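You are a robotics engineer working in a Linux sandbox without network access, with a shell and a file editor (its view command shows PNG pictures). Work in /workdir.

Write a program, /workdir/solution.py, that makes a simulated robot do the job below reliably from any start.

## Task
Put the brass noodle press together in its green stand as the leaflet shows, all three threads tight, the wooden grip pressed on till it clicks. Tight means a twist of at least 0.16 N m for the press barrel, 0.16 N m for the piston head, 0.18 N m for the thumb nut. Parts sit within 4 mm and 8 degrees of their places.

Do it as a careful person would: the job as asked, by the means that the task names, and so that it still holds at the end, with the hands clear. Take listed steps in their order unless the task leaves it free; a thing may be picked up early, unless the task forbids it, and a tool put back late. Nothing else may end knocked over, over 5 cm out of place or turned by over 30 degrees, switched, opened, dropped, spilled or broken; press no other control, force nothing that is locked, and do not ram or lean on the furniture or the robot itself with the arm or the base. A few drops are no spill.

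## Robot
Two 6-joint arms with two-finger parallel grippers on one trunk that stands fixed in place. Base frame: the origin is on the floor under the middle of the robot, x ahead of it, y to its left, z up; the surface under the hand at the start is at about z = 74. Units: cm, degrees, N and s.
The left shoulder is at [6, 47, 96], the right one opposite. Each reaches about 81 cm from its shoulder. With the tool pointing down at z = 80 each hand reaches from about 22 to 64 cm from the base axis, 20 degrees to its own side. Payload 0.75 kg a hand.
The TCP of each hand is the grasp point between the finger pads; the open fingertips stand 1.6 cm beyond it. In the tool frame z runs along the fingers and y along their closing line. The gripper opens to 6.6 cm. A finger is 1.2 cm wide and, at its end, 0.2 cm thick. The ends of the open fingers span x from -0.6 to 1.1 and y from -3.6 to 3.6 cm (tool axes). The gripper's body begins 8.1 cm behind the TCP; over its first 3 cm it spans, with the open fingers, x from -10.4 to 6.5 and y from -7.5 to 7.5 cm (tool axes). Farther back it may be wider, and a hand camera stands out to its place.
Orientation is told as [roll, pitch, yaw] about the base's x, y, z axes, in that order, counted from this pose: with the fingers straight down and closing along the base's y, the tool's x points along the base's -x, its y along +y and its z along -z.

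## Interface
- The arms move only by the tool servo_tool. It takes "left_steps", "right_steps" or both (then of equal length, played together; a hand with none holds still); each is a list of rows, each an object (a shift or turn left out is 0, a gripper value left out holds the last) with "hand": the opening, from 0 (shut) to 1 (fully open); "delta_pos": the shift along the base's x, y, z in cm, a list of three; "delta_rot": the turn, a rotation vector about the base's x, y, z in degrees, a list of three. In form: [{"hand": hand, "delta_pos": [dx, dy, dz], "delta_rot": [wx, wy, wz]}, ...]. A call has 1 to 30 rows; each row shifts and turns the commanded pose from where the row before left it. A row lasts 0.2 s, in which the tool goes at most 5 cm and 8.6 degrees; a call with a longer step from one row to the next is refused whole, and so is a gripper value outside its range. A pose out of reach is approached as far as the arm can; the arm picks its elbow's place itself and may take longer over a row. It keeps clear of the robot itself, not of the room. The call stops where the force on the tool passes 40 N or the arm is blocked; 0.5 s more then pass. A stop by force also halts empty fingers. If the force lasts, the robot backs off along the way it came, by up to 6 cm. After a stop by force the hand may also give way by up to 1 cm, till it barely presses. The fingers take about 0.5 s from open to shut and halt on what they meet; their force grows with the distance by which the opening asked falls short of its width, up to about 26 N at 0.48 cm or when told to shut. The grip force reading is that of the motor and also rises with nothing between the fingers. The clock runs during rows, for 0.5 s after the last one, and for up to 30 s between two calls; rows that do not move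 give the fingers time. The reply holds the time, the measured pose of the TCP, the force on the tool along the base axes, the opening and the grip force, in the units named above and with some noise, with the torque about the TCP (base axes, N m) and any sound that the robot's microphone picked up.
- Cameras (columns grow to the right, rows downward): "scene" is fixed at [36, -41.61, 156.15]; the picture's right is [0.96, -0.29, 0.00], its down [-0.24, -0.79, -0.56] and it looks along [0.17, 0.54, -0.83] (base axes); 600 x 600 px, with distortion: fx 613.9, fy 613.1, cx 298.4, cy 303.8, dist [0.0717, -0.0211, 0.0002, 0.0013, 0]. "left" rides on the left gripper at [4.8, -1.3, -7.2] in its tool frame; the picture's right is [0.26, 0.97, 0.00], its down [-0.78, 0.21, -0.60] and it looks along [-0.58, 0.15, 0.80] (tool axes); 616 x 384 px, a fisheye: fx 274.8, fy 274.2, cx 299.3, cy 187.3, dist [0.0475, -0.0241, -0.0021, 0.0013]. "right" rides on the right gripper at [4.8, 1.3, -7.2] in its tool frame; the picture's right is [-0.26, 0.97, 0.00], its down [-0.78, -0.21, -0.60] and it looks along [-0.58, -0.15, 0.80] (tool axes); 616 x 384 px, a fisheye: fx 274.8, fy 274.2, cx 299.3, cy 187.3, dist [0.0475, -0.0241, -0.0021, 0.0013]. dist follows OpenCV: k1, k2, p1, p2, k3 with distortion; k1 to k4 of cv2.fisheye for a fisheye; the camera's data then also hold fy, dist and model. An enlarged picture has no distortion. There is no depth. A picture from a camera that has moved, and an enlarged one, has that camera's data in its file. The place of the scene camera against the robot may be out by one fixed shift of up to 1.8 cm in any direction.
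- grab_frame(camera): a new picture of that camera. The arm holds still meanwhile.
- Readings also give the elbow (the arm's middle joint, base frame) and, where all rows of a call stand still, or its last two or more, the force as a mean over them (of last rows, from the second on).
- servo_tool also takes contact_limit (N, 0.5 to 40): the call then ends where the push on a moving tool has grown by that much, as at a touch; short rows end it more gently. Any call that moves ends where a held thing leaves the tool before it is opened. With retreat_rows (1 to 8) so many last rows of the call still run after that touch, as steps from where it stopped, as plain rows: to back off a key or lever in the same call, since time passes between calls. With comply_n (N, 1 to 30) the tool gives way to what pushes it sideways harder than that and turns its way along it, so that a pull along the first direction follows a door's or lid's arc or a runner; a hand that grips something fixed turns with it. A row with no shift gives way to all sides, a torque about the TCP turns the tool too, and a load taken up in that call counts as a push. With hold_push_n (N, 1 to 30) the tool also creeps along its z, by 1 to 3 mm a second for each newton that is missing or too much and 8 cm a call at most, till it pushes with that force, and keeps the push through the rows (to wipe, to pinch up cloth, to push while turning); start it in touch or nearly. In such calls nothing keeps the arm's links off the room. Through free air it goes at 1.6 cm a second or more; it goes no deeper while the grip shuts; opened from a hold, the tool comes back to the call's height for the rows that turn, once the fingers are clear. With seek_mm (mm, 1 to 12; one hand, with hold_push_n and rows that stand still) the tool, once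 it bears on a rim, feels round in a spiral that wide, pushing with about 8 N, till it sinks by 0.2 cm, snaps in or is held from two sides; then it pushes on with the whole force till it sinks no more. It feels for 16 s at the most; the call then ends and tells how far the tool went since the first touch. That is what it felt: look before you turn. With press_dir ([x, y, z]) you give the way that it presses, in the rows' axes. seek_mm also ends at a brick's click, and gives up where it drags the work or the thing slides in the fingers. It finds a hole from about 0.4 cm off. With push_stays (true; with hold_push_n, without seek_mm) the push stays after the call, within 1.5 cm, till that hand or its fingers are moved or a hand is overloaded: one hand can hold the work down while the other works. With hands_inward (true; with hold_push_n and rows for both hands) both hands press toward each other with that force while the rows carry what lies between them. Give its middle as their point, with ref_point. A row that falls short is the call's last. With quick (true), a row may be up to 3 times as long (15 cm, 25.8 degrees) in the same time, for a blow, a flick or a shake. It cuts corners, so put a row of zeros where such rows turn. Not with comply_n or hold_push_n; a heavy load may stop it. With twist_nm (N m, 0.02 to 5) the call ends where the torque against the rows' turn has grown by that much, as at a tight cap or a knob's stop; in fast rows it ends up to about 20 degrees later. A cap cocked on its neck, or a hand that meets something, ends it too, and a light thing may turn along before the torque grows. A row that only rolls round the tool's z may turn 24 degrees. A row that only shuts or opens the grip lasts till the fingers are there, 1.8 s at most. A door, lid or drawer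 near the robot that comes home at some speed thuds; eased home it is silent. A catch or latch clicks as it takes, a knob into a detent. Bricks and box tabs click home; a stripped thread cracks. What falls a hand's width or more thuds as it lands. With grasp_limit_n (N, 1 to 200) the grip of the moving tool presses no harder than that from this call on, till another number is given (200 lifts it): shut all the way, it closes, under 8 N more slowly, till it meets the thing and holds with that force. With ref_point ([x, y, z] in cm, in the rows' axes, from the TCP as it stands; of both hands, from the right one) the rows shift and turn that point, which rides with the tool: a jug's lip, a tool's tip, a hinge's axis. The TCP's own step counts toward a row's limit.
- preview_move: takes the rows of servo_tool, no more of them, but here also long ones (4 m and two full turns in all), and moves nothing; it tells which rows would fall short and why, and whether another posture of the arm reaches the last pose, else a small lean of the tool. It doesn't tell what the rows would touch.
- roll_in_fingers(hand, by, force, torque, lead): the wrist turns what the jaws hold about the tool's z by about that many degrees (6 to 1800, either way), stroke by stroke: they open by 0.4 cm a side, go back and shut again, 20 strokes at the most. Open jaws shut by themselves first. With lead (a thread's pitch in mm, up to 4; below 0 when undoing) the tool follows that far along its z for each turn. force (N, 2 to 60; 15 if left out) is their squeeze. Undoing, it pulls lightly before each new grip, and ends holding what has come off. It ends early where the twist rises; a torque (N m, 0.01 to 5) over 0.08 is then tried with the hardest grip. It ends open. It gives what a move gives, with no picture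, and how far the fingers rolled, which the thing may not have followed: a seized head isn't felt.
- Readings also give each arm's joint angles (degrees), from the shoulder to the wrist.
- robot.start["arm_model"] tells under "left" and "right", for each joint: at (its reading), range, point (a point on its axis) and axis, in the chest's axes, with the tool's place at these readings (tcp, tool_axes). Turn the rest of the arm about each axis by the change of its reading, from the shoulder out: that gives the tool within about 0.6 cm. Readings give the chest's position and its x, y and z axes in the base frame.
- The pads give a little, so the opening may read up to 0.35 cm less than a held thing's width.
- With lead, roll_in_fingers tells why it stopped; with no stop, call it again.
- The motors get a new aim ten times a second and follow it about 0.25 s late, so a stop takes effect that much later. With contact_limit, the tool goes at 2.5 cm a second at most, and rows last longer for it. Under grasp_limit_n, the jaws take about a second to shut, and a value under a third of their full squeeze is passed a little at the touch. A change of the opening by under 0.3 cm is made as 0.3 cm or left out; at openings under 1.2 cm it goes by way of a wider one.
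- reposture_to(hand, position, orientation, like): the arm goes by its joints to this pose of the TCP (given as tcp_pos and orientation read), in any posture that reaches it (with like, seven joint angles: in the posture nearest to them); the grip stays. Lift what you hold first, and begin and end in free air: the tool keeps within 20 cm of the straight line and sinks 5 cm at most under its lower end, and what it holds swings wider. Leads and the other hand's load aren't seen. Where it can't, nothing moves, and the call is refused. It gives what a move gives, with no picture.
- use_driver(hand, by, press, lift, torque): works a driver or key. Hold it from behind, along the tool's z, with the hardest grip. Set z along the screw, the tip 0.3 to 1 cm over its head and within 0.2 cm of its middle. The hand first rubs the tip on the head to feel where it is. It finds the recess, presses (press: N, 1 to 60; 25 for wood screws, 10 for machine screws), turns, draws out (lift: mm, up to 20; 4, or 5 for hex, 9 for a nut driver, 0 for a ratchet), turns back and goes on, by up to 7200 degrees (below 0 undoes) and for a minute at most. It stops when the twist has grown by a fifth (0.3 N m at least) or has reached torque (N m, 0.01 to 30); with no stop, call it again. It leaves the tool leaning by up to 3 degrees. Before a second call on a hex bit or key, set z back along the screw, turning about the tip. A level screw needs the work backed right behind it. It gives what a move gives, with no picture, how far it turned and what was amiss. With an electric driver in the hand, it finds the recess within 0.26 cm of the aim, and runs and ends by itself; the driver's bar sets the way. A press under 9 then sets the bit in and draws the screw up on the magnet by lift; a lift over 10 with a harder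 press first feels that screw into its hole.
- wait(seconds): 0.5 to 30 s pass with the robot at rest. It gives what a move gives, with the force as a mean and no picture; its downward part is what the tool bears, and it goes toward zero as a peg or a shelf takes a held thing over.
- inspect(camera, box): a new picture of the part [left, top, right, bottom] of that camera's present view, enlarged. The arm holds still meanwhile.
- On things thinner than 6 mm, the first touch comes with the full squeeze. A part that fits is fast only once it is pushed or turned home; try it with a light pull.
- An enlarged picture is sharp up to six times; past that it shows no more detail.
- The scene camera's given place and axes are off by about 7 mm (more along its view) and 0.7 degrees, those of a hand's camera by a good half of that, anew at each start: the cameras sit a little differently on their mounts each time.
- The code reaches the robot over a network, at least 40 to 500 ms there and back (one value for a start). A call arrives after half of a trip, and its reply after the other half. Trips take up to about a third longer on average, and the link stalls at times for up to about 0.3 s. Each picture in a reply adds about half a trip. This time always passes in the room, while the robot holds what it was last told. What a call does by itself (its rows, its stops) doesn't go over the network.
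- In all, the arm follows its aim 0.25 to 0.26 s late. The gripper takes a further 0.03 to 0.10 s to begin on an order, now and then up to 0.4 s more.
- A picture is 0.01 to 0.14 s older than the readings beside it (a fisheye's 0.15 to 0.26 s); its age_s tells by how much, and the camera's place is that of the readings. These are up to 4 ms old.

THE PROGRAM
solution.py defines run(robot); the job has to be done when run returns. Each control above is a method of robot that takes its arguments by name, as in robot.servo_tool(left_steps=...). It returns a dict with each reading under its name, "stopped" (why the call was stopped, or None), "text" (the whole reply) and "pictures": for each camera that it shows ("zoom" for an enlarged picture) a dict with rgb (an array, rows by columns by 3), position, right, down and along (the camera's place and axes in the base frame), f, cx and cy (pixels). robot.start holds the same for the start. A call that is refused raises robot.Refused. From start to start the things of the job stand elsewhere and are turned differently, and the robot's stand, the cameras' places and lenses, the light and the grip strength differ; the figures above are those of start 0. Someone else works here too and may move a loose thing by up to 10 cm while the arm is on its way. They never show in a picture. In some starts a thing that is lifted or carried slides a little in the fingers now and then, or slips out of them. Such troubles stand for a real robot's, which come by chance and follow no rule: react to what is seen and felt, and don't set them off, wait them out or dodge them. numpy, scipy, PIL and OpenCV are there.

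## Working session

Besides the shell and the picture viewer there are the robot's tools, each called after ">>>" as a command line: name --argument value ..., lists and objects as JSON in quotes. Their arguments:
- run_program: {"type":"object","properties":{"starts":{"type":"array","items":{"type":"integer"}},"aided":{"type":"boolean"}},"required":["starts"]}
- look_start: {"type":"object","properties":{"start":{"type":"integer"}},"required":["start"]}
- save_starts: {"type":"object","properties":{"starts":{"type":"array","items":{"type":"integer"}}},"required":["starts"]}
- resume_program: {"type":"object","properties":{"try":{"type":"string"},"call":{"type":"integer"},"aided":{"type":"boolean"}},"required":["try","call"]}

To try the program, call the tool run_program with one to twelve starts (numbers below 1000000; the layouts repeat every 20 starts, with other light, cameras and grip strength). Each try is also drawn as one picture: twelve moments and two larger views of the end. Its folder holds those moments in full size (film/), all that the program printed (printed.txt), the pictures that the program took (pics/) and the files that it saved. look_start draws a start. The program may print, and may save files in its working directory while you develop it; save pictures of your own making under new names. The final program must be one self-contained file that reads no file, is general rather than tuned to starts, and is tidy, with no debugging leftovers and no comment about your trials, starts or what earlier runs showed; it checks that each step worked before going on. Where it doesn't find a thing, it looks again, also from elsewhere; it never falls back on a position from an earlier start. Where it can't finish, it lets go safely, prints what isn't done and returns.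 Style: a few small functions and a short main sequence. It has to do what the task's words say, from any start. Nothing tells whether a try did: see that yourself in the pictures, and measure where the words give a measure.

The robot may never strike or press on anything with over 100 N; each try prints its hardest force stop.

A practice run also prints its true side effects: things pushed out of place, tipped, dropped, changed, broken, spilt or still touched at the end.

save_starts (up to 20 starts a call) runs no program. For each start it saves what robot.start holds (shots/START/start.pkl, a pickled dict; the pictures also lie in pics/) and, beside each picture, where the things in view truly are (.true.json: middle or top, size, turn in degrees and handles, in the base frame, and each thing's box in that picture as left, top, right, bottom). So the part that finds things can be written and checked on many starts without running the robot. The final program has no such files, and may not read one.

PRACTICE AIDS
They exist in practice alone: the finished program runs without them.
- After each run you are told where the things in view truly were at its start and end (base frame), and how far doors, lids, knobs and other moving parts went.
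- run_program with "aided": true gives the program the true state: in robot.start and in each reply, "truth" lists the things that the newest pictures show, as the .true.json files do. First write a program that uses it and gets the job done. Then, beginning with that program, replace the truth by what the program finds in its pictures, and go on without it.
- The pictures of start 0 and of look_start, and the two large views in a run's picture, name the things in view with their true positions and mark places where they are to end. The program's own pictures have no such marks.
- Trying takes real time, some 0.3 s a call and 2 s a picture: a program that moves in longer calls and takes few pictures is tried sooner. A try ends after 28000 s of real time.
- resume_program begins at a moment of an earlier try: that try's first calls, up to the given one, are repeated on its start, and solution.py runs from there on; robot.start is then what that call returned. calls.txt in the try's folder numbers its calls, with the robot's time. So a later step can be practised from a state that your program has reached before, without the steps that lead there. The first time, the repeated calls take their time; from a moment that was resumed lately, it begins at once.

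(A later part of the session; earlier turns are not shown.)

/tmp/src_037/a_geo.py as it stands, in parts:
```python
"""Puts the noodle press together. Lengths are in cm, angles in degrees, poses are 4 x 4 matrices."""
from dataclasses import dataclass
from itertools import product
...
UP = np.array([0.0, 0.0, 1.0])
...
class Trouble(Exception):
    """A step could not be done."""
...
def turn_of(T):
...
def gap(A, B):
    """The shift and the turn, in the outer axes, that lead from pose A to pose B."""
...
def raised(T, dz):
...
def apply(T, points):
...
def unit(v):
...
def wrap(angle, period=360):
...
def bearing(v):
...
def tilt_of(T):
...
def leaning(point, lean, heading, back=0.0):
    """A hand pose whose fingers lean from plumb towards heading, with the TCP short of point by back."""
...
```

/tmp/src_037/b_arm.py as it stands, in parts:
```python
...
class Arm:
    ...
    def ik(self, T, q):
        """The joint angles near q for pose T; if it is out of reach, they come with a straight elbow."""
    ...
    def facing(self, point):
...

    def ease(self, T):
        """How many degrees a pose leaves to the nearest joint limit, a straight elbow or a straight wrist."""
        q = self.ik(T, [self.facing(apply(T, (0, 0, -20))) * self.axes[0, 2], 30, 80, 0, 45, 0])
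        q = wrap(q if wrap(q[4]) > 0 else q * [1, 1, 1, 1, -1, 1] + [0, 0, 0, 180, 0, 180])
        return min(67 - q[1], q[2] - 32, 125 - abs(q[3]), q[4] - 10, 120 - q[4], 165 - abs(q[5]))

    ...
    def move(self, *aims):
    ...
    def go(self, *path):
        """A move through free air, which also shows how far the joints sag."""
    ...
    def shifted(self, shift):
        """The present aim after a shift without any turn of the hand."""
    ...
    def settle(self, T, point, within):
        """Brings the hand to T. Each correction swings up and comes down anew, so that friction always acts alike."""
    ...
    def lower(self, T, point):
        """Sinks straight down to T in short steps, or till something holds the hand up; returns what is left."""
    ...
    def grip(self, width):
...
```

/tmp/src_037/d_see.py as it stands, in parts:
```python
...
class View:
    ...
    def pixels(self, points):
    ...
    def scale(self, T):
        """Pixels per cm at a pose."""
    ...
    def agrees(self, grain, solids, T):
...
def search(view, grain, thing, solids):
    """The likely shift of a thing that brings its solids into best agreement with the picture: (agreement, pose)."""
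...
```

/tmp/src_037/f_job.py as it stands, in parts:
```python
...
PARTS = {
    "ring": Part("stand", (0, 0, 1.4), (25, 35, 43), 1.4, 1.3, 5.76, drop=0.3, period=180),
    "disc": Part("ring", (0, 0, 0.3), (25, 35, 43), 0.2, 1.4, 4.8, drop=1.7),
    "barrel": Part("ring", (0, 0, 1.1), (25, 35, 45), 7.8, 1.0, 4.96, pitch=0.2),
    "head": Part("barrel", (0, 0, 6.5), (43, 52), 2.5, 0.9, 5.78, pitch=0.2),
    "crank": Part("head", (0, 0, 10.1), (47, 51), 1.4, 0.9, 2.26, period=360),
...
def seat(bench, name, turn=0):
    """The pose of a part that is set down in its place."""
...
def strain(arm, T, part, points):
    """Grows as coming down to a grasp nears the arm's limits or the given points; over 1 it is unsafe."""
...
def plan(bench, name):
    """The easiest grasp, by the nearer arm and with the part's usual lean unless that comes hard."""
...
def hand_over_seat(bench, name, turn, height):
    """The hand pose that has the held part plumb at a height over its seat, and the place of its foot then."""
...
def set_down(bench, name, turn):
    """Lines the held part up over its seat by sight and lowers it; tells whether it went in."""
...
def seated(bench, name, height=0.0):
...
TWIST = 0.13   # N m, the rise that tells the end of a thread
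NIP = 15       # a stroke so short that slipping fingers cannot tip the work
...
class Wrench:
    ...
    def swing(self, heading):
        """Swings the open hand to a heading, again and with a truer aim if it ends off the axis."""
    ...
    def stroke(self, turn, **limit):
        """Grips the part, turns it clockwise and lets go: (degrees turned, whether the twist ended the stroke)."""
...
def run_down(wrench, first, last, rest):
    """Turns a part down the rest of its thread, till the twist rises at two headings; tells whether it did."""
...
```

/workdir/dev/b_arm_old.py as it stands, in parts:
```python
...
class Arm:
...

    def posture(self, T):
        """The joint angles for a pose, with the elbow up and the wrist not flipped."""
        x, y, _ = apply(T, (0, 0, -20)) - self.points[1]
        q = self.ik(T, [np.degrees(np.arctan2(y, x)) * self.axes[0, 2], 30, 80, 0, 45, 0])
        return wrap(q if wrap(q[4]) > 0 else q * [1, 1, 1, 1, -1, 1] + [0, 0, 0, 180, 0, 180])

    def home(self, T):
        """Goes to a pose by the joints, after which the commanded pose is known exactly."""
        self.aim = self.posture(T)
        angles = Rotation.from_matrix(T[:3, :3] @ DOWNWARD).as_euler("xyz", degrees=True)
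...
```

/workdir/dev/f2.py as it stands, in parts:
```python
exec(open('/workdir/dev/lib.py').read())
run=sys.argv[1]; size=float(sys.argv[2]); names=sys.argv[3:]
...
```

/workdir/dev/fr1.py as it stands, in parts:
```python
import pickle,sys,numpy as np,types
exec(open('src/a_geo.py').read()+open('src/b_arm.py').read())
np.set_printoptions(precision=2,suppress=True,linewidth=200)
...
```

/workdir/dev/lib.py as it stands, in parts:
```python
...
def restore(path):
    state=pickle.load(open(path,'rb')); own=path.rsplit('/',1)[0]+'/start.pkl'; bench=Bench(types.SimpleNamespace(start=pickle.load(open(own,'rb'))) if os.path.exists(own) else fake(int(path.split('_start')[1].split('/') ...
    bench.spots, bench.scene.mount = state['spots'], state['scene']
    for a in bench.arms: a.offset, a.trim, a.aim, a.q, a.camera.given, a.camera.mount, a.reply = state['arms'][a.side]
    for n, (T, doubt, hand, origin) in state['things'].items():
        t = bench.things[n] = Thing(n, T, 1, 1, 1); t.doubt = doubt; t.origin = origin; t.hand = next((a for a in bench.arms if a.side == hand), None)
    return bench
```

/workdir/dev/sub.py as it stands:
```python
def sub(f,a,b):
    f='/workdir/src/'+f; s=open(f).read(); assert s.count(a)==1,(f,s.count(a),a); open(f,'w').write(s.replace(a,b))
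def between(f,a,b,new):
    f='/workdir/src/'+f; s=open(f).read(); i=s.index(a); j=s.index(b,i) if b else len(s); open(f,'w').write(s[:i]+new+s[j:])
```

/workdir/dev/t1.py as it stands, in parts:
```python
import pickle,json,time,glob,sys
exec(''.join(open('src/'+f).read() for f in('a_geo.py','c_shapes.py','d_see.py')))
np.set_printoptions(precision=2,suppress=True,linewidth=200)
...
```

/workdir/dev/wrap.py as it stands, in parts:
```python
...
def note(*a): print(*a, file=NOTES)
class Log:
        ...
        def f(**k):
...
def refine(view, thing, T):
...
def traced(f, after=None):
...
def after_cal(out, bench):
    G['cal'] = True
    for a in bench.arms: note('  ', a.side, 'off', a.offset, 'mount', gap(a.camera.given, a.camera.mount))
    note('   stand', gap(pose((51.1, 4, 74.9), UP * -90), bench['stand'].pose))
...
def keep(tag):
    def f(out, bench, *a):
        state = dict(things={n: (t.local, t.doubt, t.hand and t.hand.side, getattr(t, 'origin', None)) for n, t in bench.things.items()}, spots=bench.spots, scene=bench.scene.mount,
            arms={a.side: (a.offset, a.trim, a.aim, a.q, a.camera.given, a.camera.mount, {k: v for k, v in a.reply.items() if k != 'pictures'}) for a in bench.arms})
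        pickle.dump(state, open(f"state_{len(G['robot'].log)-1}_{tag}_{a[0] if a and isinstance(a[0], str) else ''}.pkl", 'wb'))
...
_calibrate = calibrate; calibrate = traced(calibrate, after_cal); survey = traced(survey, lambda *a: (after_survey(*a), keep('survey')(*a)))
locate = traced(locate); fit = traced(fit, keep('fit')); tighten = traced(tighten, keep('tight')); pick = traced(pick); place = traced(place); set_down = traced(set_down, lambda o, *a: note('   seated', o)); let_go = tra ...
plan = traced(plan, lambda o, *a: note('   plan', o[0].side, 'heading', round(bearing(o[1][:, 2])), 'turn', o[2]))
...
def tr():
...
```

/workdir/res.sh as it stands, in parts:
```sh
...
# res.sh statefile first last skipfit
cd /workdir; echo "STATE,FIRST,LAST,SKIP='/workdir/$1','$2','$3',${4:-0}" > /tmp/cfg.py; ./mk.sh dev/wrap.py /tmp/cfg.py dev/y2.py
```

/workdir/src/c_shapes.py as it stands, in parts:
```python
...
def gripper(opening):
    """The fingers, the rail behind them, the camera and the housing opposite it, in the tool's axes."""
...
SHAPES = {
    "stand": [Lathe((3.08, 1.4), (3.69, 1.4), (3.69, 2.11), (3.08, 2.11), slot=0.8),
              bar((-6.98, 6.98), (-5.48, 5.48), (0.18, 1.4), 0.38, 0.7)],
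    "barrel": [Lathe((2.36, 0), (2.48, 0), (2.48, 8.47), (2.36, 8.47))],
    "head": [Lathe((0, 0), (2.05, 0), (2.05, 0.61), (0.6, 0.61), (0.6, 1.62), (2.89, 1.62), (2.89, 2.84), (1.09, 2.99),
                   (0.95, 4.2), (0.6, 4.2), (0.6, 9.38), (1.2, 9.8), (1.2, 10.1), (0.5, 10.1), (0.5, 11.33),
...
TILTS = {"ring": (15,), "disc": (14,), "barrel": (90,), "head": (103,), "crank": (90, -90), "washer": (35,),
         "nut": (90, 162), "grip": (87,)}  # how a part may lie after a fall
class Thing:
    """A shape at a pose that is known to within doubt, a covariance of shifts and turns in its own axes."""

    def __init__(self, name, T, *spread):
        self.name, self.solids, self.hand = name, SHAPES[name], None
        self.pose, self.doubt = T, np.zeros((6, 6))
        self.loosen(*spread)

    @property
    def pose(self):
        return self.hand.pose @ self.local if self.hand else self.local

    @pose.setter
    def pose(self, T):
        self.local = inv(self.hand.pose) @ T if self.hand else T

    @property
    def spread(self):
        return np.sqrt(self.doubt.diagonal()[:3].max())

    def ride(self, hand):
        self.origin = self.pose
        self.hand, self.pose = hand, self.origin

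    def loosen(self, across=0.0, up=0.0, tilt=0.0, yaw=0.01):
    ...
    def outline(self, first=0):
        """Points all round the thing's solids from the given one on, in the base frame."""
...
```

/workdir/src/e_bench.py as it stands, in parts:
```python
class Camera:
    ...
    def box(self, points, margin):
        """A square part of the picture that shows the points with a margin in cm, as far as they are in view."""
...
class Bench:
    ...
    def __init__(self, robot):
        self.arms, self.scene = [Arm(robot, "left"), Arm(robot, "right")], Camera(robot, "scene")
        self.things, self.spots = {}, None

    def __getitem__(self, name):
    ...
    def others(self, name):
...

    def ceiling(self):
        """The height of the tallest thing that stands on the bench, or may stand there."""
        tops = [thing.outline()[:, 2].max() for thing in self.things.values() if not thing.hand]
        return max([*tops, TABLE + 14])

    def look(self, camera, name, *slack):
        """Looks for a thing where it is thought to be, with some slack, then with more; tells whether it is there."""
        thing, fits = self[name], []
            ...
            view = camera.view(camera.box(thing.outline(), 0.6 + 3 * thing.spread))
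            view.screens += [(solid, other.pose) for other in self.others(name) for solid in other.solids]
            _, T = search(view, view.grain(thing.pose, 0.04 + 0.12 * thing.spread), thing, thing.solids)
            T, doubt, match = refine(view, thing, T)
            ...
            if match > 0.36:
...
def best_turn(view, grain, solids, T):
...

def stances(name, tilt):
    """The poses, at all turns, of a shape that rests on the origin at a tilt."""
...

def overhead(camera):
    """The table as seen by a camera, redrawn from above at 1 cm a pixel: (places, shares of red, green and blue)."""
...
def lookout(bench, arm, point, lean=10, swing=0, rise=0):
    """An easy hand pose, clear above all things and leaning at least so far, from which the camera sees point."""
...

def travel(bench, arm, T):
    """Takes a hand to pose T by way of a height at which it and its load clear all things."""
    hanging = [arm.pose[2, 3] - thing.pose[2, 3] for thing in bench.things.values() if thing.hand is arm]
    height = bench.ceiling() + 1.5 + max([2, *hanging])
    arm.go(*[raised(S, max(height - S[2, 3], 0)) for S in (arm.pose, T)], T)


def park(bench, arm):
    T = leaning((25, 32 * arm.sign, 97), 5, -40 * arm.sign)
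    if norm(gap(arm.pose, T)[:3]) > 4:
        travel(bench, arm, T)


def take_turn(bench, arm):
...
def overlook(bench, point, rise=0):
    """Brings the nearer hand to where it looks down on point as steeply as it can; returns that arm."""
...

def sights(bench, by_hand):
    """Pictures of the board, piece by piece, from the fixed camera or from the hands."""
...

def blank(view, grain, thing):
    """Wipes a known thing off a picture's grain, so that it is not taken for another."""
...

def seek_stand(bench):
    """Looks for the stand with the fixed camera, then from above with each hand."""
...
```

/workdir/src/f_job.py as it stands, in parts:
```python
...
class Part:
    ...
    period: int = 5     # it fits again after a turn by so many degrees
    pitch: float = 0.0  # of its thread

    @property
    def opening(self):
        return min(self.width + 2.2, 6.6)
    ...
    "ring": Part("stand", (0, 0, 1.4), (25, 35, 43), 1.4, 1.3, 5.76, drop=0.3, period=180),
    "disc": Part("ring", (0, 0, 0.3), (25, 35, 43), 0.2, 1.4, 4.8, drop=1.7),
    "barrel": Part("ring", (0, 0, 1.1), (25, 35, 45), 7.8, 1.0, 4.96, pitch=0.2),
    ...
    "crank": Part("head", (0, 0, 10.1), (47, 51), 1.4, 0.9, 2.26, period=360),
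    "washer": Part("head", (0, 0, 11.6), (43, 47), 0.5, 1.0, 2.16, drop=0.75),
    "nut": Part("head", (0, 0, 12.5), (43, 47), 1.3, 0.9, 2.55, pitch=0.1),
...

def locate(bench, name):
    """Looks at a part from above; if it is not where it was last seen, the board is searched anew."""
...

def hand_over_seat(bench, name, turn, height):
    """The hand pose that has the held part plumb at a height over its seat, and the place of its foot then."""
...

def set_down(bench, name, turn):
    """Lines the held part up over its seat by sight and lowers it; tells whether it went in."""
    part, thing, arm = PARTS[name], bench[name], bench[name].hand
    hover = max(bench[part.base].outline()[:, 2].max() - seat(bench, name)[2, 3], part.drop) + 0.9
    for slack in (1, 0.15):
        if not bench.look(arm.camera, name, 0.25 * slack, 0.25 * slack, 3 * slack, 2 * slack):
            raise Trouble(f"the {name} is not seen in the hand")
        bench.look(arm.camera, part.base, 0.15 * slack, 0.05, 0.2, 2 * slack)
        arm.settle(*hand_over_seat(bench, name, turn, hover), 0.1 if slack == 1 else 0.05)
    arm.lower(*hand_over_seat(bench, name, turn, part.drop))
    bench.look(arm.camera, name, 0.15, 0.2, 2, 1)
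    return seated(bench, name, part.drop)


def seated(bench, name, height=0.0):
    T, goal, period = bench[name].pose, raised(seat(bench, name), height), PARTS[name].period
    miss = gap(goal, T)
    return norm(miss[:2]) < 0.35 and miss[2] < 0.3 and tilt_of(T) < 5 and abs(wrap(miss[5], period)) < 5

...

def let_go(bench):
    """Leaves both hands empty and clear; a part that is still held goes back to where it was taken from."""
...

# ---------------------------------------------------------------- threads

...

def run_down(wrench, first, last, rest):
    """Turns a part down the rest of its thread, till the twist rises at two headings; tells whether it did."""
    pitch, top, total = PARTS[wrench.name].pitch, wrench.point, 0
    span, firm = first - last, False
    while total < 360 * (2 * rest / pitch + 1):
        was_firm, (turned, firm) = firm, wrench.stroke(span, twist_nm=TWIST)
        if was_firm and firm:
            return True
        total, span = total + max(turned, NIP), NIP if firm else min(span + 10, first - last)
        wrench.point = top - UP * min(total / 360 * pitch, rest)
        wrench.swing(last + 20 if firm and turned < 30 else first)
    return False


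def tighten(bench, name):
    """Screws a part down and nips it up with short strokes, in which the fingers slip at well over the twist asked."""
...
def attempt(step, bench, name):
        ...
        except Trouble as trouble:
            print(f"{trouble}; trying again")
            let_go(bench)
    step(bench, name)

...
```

```bash
cd /workdir; python3 - <<'E'
exec(open('/workdir/dev/sub.py').read())
# ---- arm
sub('b_arm.py','''    def ease(self, T):
        """How many degrees a pose leaves to the nearest joint limit, a straight elbow or a straight wrist."""
        q = self.ik(T, [self.facing(apply(T, (0, 0, -20))) * self.axes[0, 2], 30, 80, 0, 45, 0])
        q = wrap(q if wrap(q[4]) > 0 else q * [1, 1, 1, 1, -1, 1] + [0, 0, 0, 180, 0, 180])
        return''','''    def posture(self, T):
        """The joint angles for a pose, with the wrist bent the usual way."""
        q = self.ik(T, [self.facing(apply(T, (0, 0, -20))) * self.axes[0, 2], 30, 80, 0, 45, 0])
        return wrap(q if wrap(q[4]) > 0 else q * [1, 1, 1, 1, -1, 1] + [0, 0, 0, 180, 0, 180])

    def ease(self, T):
        """How many degrees a pose leaves to the nearest joint limit, a straight elbow or a straight wrist."""
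        q = self.posture(T)
        return''')
# ---- things
sub('c_shapes.py','''    def ride(self, hand):''','''    @property
    def middle(self):
        points = self.outline()
        return (points.min(0) + points.max(0)) / 2

    def ride(self, hand):''')
# ---- bench
sub('e_bench.py','''        self.things, self.spots = {}, None
''','''        self.things, self.homes, self.lost, self.spots = {}, {}, set(), None
''')
sub('e_bench.py','''    def ceiling(self):''','''    def screens(self, name):
        return [(solid, other.pose) for other in self.others(name) for solid in other.solids]

    def on_board(self, places):
        return places * (1, 1, 0) + UP * self["stand"].pose[2, 3]

    def ceiling(self):''')
sub('e_bench.py','''[(solid, other.pose) for other in self.others(name) for solid in other.solids]
            _, T''','''self.screens(name)
            _, T''')
between('e_bench.py','def stances','def overhead','''def stances(name, tilt, step=None):
    """The poses, at all turns, of a shape that rests on the origin at a tilt."""
    tipped = Thing(name, pose(turn=(tilt, 0, 0)))
    points = tipped.outline()
    T = pose(-np.r_[tipped.middle[:2], points[:, 2].min()]) @ tipped.pose
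    return [pose(turn=UP * yaw) @ T for yaw in np.arange(0, 360, step or 60 / np.ptp(points, axis=0).max())]


def matches(name, sights, tilt):
    """The best fits for a shape at a tilt, among sights of (view, its grain, places in it): (agreement, thing)."""
    solids, poses = (SHAPES[name], stances(name, tilt)) if tilt else (SHAPES[name][:1], [np.eye(4)])
    guesses = [(*search(view, grain, Thing(name, pose(spot) @ T, 1.5, 0.1, 0.1), solids), view, grain)
               for view, grain, spots in sights for spot, T in product(spots, poses)]
    for _, T, view, grain in sorted(guesses, key=lambda guess: -guess[0])[:8]:
        if tilt:
            thing = Thing(name, T, 0.5, 0.4, 4, 5)
        else:
            thing = Thing(name, best_turn(view, grain, SHAPES[name], T), 1, 0.6, 0.2, 3)
        thing.pose, thing.doubt, _ = refine(view, thing, thing.pose)
        yield view.agrees(grain, thing.solids, thing.pose), thing


def find(name, sights, tilts=()):
    """The best fit for a shape, upright or at one of the tilts; None if none is good."""
    agreement, thing = max((fit for tilt in (0, *tilts) for fit in matches(name, sights, tilt)), key=lambda fit: fit[0])
    return thing if agreement > 0.45 else None


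''')
between('e_bench.py','def travel','def park','''def travel(bench, arm, T):
    """Takes a hand to pose T at a height at which it and its load clear all things, with an even turn of the wrist."""
    start, hanging = arm.pose, 2
    for S, load in product((start, T), [thing for thing in bench.things.values() if thing.hand is arm]):
        hanging = max(hanging, S[2, 3] - apply(S @ inv(start), load.outline())[:, 2].min())
    ends = [np.maximum(S[:3, 3], (-np.inf, -np.inf, bench.ceiling() + 1.5 + hanging)) for S in (start, T)]
    postures = np.linspace(arm.q + arm.offset, arm.posture(T), 7)
    turns = [*map(arm.fk, postures[:-1]), T]
    arm.go(*[pose(place, turn_of(S)) for place, S in zip(np.linspace(*ends, 7), turns)], T)


''')
between('e_bench.py','def sights','def blank','''def sight(bench, camera, spots, margin=6):
    """A picture of places on the board: (view, its grain, the places)."""
    spots = bench.on_board(spots)
    view = camera.view(camera.box(np.vstack([spots, spots + 8 * UP]), margin))
    return view, view.grain(pose(spots.mean(0))), spots


def sights(bench, by_hand):
    """Pictures of the whole board, piece by piece, from the fixed camera or from the hands."""
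    for strip in np.array_split(bench.spots[np.argsort(bench.spots[:, 1])], 4):
        for spots in np.array_split(strip[np.argsort(strip[:, 0])], 2):
            yield sight(bench, overlook(bench, spots.mean(0), 6).camera if by_hand else bench.scene, spots)


''')
between('e_bench.py','def blank','def seek_stand','''def blank(bench, name, seen):
    """Wipes the other known things off the pictures' grain, so that they are not taken for the named part."""
    for (view, grain, _), thing in product(seen, bench.others(name)):
        for solid in thing.solids * (thing.name != PARTS[name].support):
            edges = solid.edges(apply(inv(thing.pose), view.pose[:3, 3]))[:, :3]
            hull = cv2.convexHull(np.int32(view.pixels(apply(thing.pose, edges))))
            cv2.drawContours(grain, [hull], 0, (0, 0), cv2.FILLED)
            cv2.drawContours(grain, [hull], 0, (0, 0), int(0.3 * view.scale(thing.pose)) + 1)


def survey(bench, names, by_hand=False):
    """Looks over the whole board for the named parts, the plainest first. The hands also see fallen ones."""
    for arm in () if by_hand else bench.arms:
        park(bench, arm)
    seen = list(sights(bench, by_hand))
    for name in [name for name in SHAPES if name in names]:
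        blank(bench, name, seen)
        if thing := find(name, seen, TILTS[name] * by_hand):
            bench.things[name] = thing


def search_round(bench, name):
    """Seeks a part, however it lies, round where it was last. A second look from the side picks among the fits."""
    last = bench[name]
    near = bench.spots[norm(bench.spots - bench.on_board(last.middle), axis=1) < 13]
    seen = [sight(bench, overlook(bench, last.middle, 6).camera, np.vstack([near, last.middle]), 3)]
    view, grain, _ = seen[0]
    last.loosen(0.4, 0.4, 5, 5)
    last.pose, last.doubt, _ = refine(view, last, search(view, grain, last, last.solids)[1])
    blank(bench, name, seen)
    fits = [fit for tilt in (0, *TILTS[name]) for fit in matches(name, seen, tilt)]
    fits.append((view.agrees(grain, last.solids, last.pose), last))
    place = max(fits, key=lambda fit: fit[0])[1].middle
    arm = overlook(bench, place)
    travel(bench, arm, lookout(bench, arm, place, 34, 45 * arm.sign))
    view = arm.camera.view(arm.camera.box(place + np.vstack([np.eye(3), -np.eye(3)]), 2 + np.ptp(last.outline(), axis=0).max() / 2))
    view.screens += bench.screens(name)
    grain, best = view.grain(pose(place)), 0.9
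    for agreement, thing in fits:
        thing.loosen(0.15, 0.15, 1, 1)
        thing.pose, thing.doubt, _ = refine(view, thing, search(view, grain, thing, thing.solids)[1])
        agreement += view.agrees(grain, thing.solids, thing.pose) + 0.06 * (tilt_of(thing.pose) < 5)
        if agreement > best:
            best, bench.things[name] = agreement, thing
    return best > 0.9


''')
# ---- job
sub('f_job.py','''    pitch: float = 0.0  # of its thread
''','''    pitch: float = 0.0  # of its thread
    support: str = ""   # what it lies on, since it is too flat to be taken off the board by a leaning hand
    aside: float = 0.0  # how far from its axis the fingers hold it
''')
sub('f_job.py','4.8, drop=1.7)','4.8, drop=1.9, support="pedestal")')
sub('f_job.py','2.16, drop=0.75)','2.16, drop=0.75, support="block")')
between('f_job.py','def locate','def hand_over_seat','''def in_sight(bench, name):
    return name in bench.things and bench.look(overlook(bench, bench[name].middle).camera, name, 0.6, 0.3, 0.2, 2)


def locate(bench, name):
    """Looks at a part from above; if it is not as it was last seen, it is sought nearby, then all over the board."""
    trusted, bench.lost = name not in bench.lost, bench.lost - {name}
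    if trusted and in_sight(bench, name):
        return
    if name in bench.things and search_round(bench, name) and in_sight(bench, name):
        return
    for by_hand in (False, True):
        bench.things.pop(name, None)
        survey(bench, [name], by_hand)
        if in_sight(bench, name):
            return
    raise Trouble(f"the {name} is not to be seen")


def note_home(bench, name):
    """Notes where a part stands at first, and how its support lies, so that the fingers pass beside that."""
    thing, support = bench[name], PARTS[name].support
    bench.homes[name] = pose(bench.on_board(thing.pose[:3, 3]), UP * bearing(thing.pose[:, 0]))
    if support:
        camera = overlook(bench, thing.middle).camera
        view = camera.view(camera.box(thing.outline(), 2))
        view.screens.append((thing.solids[0], thing.pose))
        height = Thing(support, np.eye(4)).outline()[:, 2].max()
        grain, turns = view.grain(thing.pose), [thing.pose @ pose(-UP * height, UP * yaw) for yaw in range(0, 180, 3)]
        bench.things[support] = Thing(support, max(turns, key=lambda T: view.agrees(grain, SHAPES[support], T)))
        bench.homes[name] = raised(bench.homes[name], height)


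def take(bench, name, part, arm, T):
    """Comes down to a grasp by sight and shuts the fingers on the part."""
    thing = bench[name]
    take_turn(bench, arm).grip(part.opening)
    travel(bench, arm, raised(T, 4))
    for _ in range(2):
        before = thing.middle
        if not bench.look(arm.camera, name, 0.12, 0.08, 0.15, 0.5):
            raise Trouble(f"the {name} is no longer under the hand")
        T = pose(thing.middle - before) @ T
        point = apply(T, (0, 0, part.back))
        arm.settle(raised(T, 2), point + 2 * UP, 0.12)
    if arm.lower(T, point) > 1.2 or abs(arm.grip(0) + 0.1 - part.width) > 0.4:
        raise Trouble(f"the fingers missed the {name}")
    thing.ride(arm)


''')
between('f_job.py','def set_down','def seated','''def set_down(bench, name, turn):
    """Lines the held part up over its seat by sight and lowers it as far as the fingers can; tells whether it did."""
    part, arm = PARTS[name], bench[name].hand
    rim = bench[part.base].outline()[:, 2].max() - seat(bench, name)[2, 3]
    for slack, within in ((1, 0.1), (0.15, 0.05)):
        if not bench.look(arm.camera, name, 0.25 * slack, 0.25 * slack, 3 * slack, 2 * slack):
            raise Trouble(f"the {name} is not seen in the hand")
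        bench.look(arm.camera, part.base, 0.15 * slack, 0.05, 0.2, 2 * slack)
        arm.settle(*hand_over_seat(bench, name, turn, max(rim + 0.9, part.drop + 0.4)), within)
    if part.drop < rim:
        arm.lower(*hand_over_seat(bench, name, turn, part.drop))
    else:
        arm.settle(*hand_over_seat(bench, name, turn, part.drop), 0.06)
    bench.look(arm.camera, name, 0.15, 0.2, 2, 1)
    return seated(bench, name, part.drop)


''')
between('f_job.py','def let_go','# ---------------------------------------------------------------- threads','''# ---------------------------------------------------------------- mishaps

def lay(bench, thing, goal):
    """Sets a held part down at a pose on the board and lets it go."""
    arm, foot = thing.hand, goal[:3, 3]
    travel(bench, arm, raised(goal @ inv(thing.local), 3))
    bench.look(arm.camera, thing.name, 0.25, 0.25, 4, 2)
    T = goal @ inv(thing.local)
    arm.settle(raised(T, 1.2), foot + 1.2 * UP, 0.12)
    arm.lower(raised(T, -0.15), foot - 0.15 * UP)
    thing.ride(None)
    thing.pose = goal
    arm.grip(min(arm["opening"] + 1.5, 6.6))


def let_go(bench):
    """Leaves both hands empty and clear; a part that is still held goes back to where it was taken from."""
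    for thing in bench.things.values():
        if thing.hand and thing.hand.grip(0) > 0.4:
            lay(bench, thing, thing.origin)
        elif thing.hand:
            thing.ride(None)
            thing.pose = pose(bench.on_board(thing.pose[:3, 3]))
    for arm in bench.arms:
        if arm["opening"] < 6.4:
            arm.grip(min(arm["opening"] + 1.5, 6.6))
        park(bench, arm)
        arm.grip(6.6)


def ways_home(bench, name, part, arm):
    """The ways to take a fallen part and stand it up at its home, or else to lay it there with its top towards the
    arm, so that it can be stood up next: (cost, arm, hand pose, the part's new pose)."""
    thing, home = bench[name], bench.homes[name]
    axis, hold = thing.pose[:3, 2], apply(thing.pose, (part.aside, 0, part.height))
    points, own = np.vstack([other.outline() for other in bench.others(name)]), thing.outline()
    own = own[norm(own - hold, axis=1) > part.width / 2 + 1]
    body = np.vstack([block.hull.points + (0.7 * block.skin, 0, 0.7 * block.skin) for block in gripper(0)[2:]])
    goals = [(abs(wrap(yaw, part.period)) / 180, home @ pose(turn=UP * yaw)) for yaw in range(0, 360, 15)]
    goals += [(1.2 + abs(wrap(bearing(-T[:, 2]) - arm.facing(home[:3, 3]))) / 90, pose(home[:3, 3]) @ T)
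              for tilt in TILTS[name] if 60 < abs(tilt) < 120 for T in stances(name, tilt, 30)]

    def cost(T, shift):
        low = np.exp((bench["stand"].pose[2, 3] - apply(shift @ T, body)[:, 2].min()) / 0.7)
        return low if low > 1 else low + strain(arm, shift @ T, part, np.vstack([points, apply(shift, own)]))

    for heading, lean in product(bearing(axis) + np.arange(0, 360, 30), range(-55, 56, 5)):
        T = leaning(hold, lean, heading, part.back)
        skew = 10 * (axis @ T[:3, 1]) ** 2 + abs(lean) / 25 * max(axis[2], 0) ** 4
        if skew < 1 and (first := skew + cost(T, np.eye(4))) < 1.5:
            yield from ((first + extra + cost(T, goal @ inv(thing.pose)), arm, T, goal) for extra, goal in goals)


def put_back(bench, name):
    """Takes a fallen part as it lies, with the fingertips down on the board, and brings it home."""
    part = replace(PARTS[name], back=PARTS[name].back - 0.3)
    if name == "crank":
        part = replace(part, aside=5.2, height=2.7, width=0.8, back=0.9)
    ways = [way for arm in bench.arms for way in ways_home(bench, name, part, arm) if way[0] < 2.8]
    if not ways:
        raise Trouble(f"no hand can stand the {name} up")
    _, arm, T, goal = min(ways, key=lambda way: way[0])
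    take(bench, name, part, arm, T)
    lay(bench, bench[name], goal)


def press_flat(bench):
    """Strokes the disc from its high side to its low side, so that an edge caught on the ring drops in."""
    disc = bench["disc"]
    arm, downhill = overlook(bench, disc.middle), unit(disc.pose[:3, 2] * (1, 1, 0))
    point = disc.middle - 0.8 * downhill
    T = leaning(point, 26, arm.facing(point), 1.8)
    arm.grip(0)
    travel(bench, arm, raised(T, 3))
    arm.settle(raised(T, 1.5), point + 1.5 * UP, 0.15)
    arm.lower(raised(T, -0.6), point - 0.6 * UP)
    arm.move(*[arm.shifted(share * (1.6 * downhill - 1.8 * UP)) for share in np.linspace(0.1, 1, 10)])
    arm.go(raised(arm.pose, 4))
    arm.grip(6.6)
    bench.lost.add("disc")


def fit(bench, name):
    """Brings a part to its seat, unless it is there already; one that has fallen is first put right."""
    for _ in range(5):
        locate(bench, name)
        if name not in bench.homes:
            note_home(bench, name)
        T = bench[name].pose
        if seated(bench, name):
            return
        if name == "disc" and norm(gap(T, seat(bench, name))[:2]) < 1.5:
            press_flat(bench)
        elif tilt_of(T) > 10 or PARTS[name].support and T[2, 3] < bench.homes[name][2, 3] - 0.5:
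            put_back(bench, name)
        else:
            arm, T, turn = plan(bench, name)
            take(bench, name, PARTS[name], arm, T)
            return place(bench, name, turn)
    raise Trouble(f"the {name} does not come to lie right")


''')
between('f_job.py','def run_down','def tighten','''def run_down(wrench, first, last, rest):
    """Turns a part down the rest of its thread; tells whether the twist rose at two headings, or once it was due."""
    due, top, total = 360 * rest / PARTS[wrench.name].pitch, wrench.point, 0
    span, firm = first - last, False
    while total < 2 * due + 360:
        was_firm, (turned, firm) = firm, wrench.stroke(span, twist_nm=TWIST)
        if firm and (was_firm or total > due + 30):
            return True
        total, span = total + max(turned, NIP), NIP if firm else min(span + 10, first - last)
        wrench.point = top - UP * rest * total / max(due, total)
        wrench.swing(last + 20 if firm and turned < 30 else first)
    return False


''')
sub('f_job.py','''            print(f"{trouble}; trying again")
''','''            print(f"{trouble}; trying again")
            bench.lost.add(name)
''')
sub('a_geo.py','from dataclasses import dataclass','from dataclasses import dataclass, replace')
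# hooks
s=open('dev/wrap.py').read()
s=s.replace("pick = traced(pick); ","take = traced(take); put_back = traced(put_back, keep('back')); lay = traced(lay); press_flat = traced(press_flat); search_round = traced(search_round, lambda o, b, n: note('   search', o, b[n].middle, 'tilt', round(tilt_of(b[n].pose)), 'dir', round(bearing(b[n].pose[:, 2])), tr())); ")
s=s.replace("spots=bench.spots, scene","spots=bench.spots, homes=bench.homes, scene").replace("G['cal'] = True\n    for a in bench.arms: a.offset","G['cal'] = True; bench.homes = state.get('homes', {})\n    for a in bench.arms: a.offset")
open('dev/wrap.py','w').write(s)
s=open('dev/lib.py').read(); s=s.replace("state['scene']\n","state['scene']; bench.homes=state.get('homes',{})\n"); open('dev/lib.py','w').write(s)
E
./mk.sh; cat > dev/f4.py <<'E'
exec(open('/workdir/dev/lib.py').read())
# offline: can fallen parts be put back, for all directions?
order=list(PARTS)
for name in sys.argv[1:]:
    prev=order[order.index(name)-1]; f=sorted(glob.glob(f'runs/037_start3/state_*_{prev}.pkl'),key=lambda f:int(f.split('state_')[1].split('_')[0]))[-1]
    bench=restore(f); home=bench[name].pose; z=bench['stand'].pose[2,3]
    bench.homes[name]=pose((*home[:2,3],z+{'disc':1,'washer':.8}.get(name,0)),UP*bearing(home[:,0]))
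    part = replace(PARTS[name], back=PARTS[name].back - 0.3)
    if name == "crank": part = replace(part, aside=5.2, height=2.7, width=0.8, back=0.9)
    for tilt in TILTS[name]+((0.01,) if PARTS[name].support else ()):
        for S in stances(name,tilt,60 if tilt>1 or tilt<0 else 360):
            t0=time.time(); bench[name].pose=pose((home[0,3]+1,home[1,3]-2,z))@S
            ways=[w for a in bench.arms for w in ways_home(bench,name,part,a)]
            if not ways: print(name,tilt,round(bearing(S[:,2])),'none'); continue
            c,arm,T,goal=min(ways,key=lambda w:w[0]); P=goal@inv(bench[name].pose)@T
            d=lambda T:f"lean {180-tilt_of(T):.0f} head {bearing(T[:,2]):.0f} cam {'down' if T[2,0]<0 else 'up'} ease {arm.ease(T):.0f}"
            print(name,tilt,'top to',round(bearing(S[:,2])),f'cost {c:.2f}',arm.side,'|',d(T),'|',d(P),'| goal tilt',round(tilt_of(goal)),'yaw',round(bearing(goal[:,0])),f'{time.time()-t0:.0f}s',flush=True)
E
(python3 dev/f4.py disc barrel head grip > /tmp/a.txt 2>&1 &  python3 dev/f4.py crank washer nut > /tmp/b.txt 2>&1; wait); cat /tmp/a.txt /tmp/b.txt
```

```text
disc 14 top to -90 cost 0.06 left | lean 0 head 90 cam down ease 28 | lean 14 head -90 cam up ease 32 | goal tilt 0 yaw 0 31s
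disc 14 top to -30 cost 0.07 left | lean 0 head -30 cam down ease 28 | lean 14 head -90 cam down ease 32 | goal tilt 0 yaw 0 27s
disc 14 top to 30 cost 0.05 left | lean 0 head -150 cam down ease 28 | lean 14 head -90 cam up ease 32 | goal tilt 0 yaw 0 27s
disc 14 top to 90 cost 0.06 left | lean 0 head 90 cam down ease 28 | lean 14 head -90 cam down ease 32 | goal tilt 0 yaw 0 32s
disc 14 top to 150 cost 0.07 left | lean 0 head -30 cam down ease 28 | lean 14 head -90 cam up ease 32 | goal tilt 0 yaw 0 30s
disc 14 top to -150 cost 0.05 left | lean 0 head -150 cam down ease 28 | lean 14 head -90 cam down ease 32 | goal tilt 0 yaw 0 33s
disc 0.01 top to -90 cost 0.05 left | lean 0 head 60 cam down ease 28 | lean 0 head -45 cam up ease 31 | goal tilt 0 yaw 45 32s
barrel 90 top to -90 cost 4.23 left | lean 35 head -90 cam down ease 1 | lean 35 head 30 cam down ease 11 | goal tilt 90 yaw 120 6s
barrel 90 top to -30 cost 3.51 left | lean 35 head -30 cam down ease 15 | lean 35 head 30 cam down ease 11 | goal tilt 90 yaw 120 5s
barrel 90 top to 30 cost 3.79 left | lean 35 head 30 cam down ease 6 | lean 35 head 30 cam down ease 11 | goal tilt 90 yaw 120 5s
barrel 90 top to 90 cost 0.58 left | lean 30 head -90 cam down ease 6 | lean 60 head 15 cam up ease 23 | goal tilt 0 yaw 105 17s
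barrel 90 top to 150 cost 0.25 left | lean 25 head -30 cam down ease 19 | lean 65 head 15 cam up ease 22 | goal tilt 0 yaw 105 10s
barrel 90 top to -150 cost 0.30 left | lean 35 head 30 cam down ease 14 | lean 55 head 15 cam up ease 24 | goal tilt 0 yaw 105 16s
head 103 -90 none
head 103 top to -30 cost 4.48 right | lean 40 head -30 cam down ease -3 | lean 40 head -0 cam down ease 15 | goal tilt 103 yaw 90 4s
head 103 top to 30 cost 3.18 right | lean 30 head 30 cam down ease 18 | lean 30 head -0 cam down ease 13 | goal tilt 103 yaw 90 6s
head 103 90 none
head 103 150 none
head 103 top to -150 cost 2.14 right | lean 40 head 30 cam down ease 7 | lean 40 head 30 cam down ease 6 | goal tilt 103 yaw -60 4s
grip 87 top to -90 cost 2.11 right | lean 45 head 90 cam up ease -5 | lean 42 head -15 cam down ease 15 | goal tilt 0 yaw 75 2s
grip 87 top to -30 cost 2.11 right | lean 45 head 150 cam up ease -47 | lean 42 head -15 cam down ease 15 | goal tilt 0 yaw 75 6s
grip 87 top to 30 cost 2.11 right | lean 45 head -150 cam up ease -98 | lean 42 head -15 cam down ease 15 | goal tilt 0 yaw 75 5s
grip 87 top to 90 cost 2.11 right | lean 45 head -90 cam up ease -74 | lean 42 head -15 cam down ease 15 | goal tilt 0 yaw 75 3s
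grip 87 top to 150 cost 1.61 right | lean 35 head -30 cam up ease 8 | lean 52 head -15 cam down ease 14 | goal tilt 0 yaw 75 8s
grip 87 top to -150 cost 1.58 right | lean 35 head 30 cam up ease 9 | lean 52 head -15 cam down ease 14 | goal tilt 0 yaw 75 8s
crank 90 top to -90 cost 1.18 right | lean 45 head 90 cam down ease 15 | lean 45 head 117 cam up ease 21 | goal tilt 0 yaw -153 18s
crank 90 top to -30 cost 2.43 right | lean 5 head -30 cam up ease 5 | lean 5 head -150 cam up ease 15 | goal tilt 90 yaw -60 11s
crank 90 top to 30 cost 2.39 right | lean 5 head 30 cam down ease 16 | lean 5 head 180 cam down ease 19 | goal tilt 90 yaw -90 11s
crank 90 top to 90 cost 1.80 right | lean 10 head -90 cam down ease 18 | lean 10 head 30 cam down ease 24 | goal tilt 90 yaw -60 19s
crank 90 top to 150 cost 1.07 right | lean 45 head -30 cam down ease 23 | lean 45 head 117 cam up ease 21 | goal tilt 0 yaw -153 26s
crank 90 top to -150 cost 1.70 right | lean 15 head 30 cam down ease 25 | lean 15 head 30 cam down ease 26 | goal tilt 90 yaw -60 7s
crank -90 top to 90 cost 2.36 right | lean 5 head 90 cam up ease 8 | lean 5 head -120 cam up ease 17 | goal tilt 90 yaw 150 12s
crank -90 top to 150 cost 1.10 right | lean 35 head -30 cam up ease 9 | lean 55 head -3 cam down ease 22 | goal tilt 0 yaw -93 27s
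crank -90 top to -150 cost 1.40 right | lean 30 head 30 cam up ease 6 | lean 60 head -3 cam down ease 16 | goal tilt 0 yaw -93 17s
crank -90 top to -90 cost 0.69 right | lean 45 head 90 cam down ease 27 | lean 45 head -3 cam up ease 24 | goal tilt 0 yaw -93 23s
crank -90 top to -30 cost 1.10 right | lean 35 head 150 cam up ease 9 | lean 55 head -3 cam down ease 22 | goal tilt 0 yaw -93 20s
crank -90 top to 30 cost 2.43 right | lean 5 head 30 cam down ease 19 | lean 5 head -90 cam down ease 21 | goal tilt 90 yaw 180 5s
washer 35 top to -90 cost 0.07 right | lean 0 head -90 cam down ease 27 | lean 35 head -30 cam down ease 29 | goal tilt 0 yaw 60 12s
washer 35 top to -30 cost 0.07 right | lean 0 head -30 cam down ease 27 | lean 35 head -30 cam down ease 29 | goal tilt 0 yaw 60 14s
washer 35 top to 30 cost 0.07 right | lean 0 head 30 cam down ease 27 | lean 35 head -30 cam down ease 29 | goal tilt 0 yaw 60 11s
washer 35 top to 90 cost 0.07 right | lean 0 head 90 cam down ease 27 | lean 35 head -30 cam down ease 29 | goal tilt 0 yaw 60 16s
washer 35 top to 150 cost 0.07 right | lean 0 head 150 cam down ease 27 | lean 35 head -30 cam down ease 29 | goal tilt 0 yaw 60 14s
washer 35 top to -150 cost 0.09 right | lean 0 head 30 cam down ease 27 | lean 35 head -30 cam up ease 29 | goal tilt 0 yaw 60 9s
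washer 0.01 top to -90 cost 0.07 right | lean 0 head 30 cam down ease 26 | lean 0 head 45 cam up ease 27 | goal tilt 0 yaw 135 38s
nut 90 top to -90 cost 0.61 right | lean 40 head 90 cam up ease 16 | lean 50 head 75 cam down ease 19 | goal tilt 0 yaw 165 11s
nut 90 top to -30 cost 1.60 right | lean 0 head 150 cam down ease 13 | lean 0 head 30 cam down ease 15 | goal tilt 90 yaw -60 6s
nut 90 top to 30 cost 1.93 right | lean 5 head 30 cam down ease 16 | lean 5 head 180 cam down ease 9 | goal tilt 90 yaw -90 3s
nut 90 top to 90 cost 1.59 right | lean 5 head -90 cam down ease 12 | lean 5 head 30 cam down ease 18 | goal tilt 90 yaw -60 6s
nut 90 top to 150 cost 0.55 right | lean 40 head -30 cam up ease 20 | lean 50 head 75 cam down ease 19 | goal tilt 0 yaw 165 9s
nut 90 top to -150 cost 1.35 right | lean 15 head 30 cam down ease 24 | lean 15 head 30 cam down ease 24 | goal tilt 90 yaw -60 5s
nut 162 top to -90 cost 2.44 right | lean 15 head 90 cam up ease 16 | lean 57 head -150 cam down ease -85 | goal tilt 90 yaw -60 16s
nut 162 top to -30 cost 3.03 right | lean 15 head 150 cam up ease 3 | lean 57 head -150 cam down ease -85 | goal tilt 90 yaw -60 8s
nut 162 top to 30 cost 5.41 right | lean 10 head -150 cam up ease 2 | lean 62 head -150 cam down ease -78 | goal tilt 90 yaw -60 8s
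nut 162 top to 90 cost 2.77 right | lean 15 head -90 cam up ease 6 | lean 57 head -150 cam down ease -85 | goal tilt 90 yaw -60 11s
nut 162 top to 150 cost 2.40 right | lean 15 head -30 cam up ease 18 | lean 57 head -150 cam down ease -85 | goal tilt 90 yaw -60 11s
nut 162 top to -150 cost 2.64 right | lean 30 head 60 cam down ease 21 | lean 47 head -170 cam up ease -99 | goal tilt 90 yaw -60 10s
```

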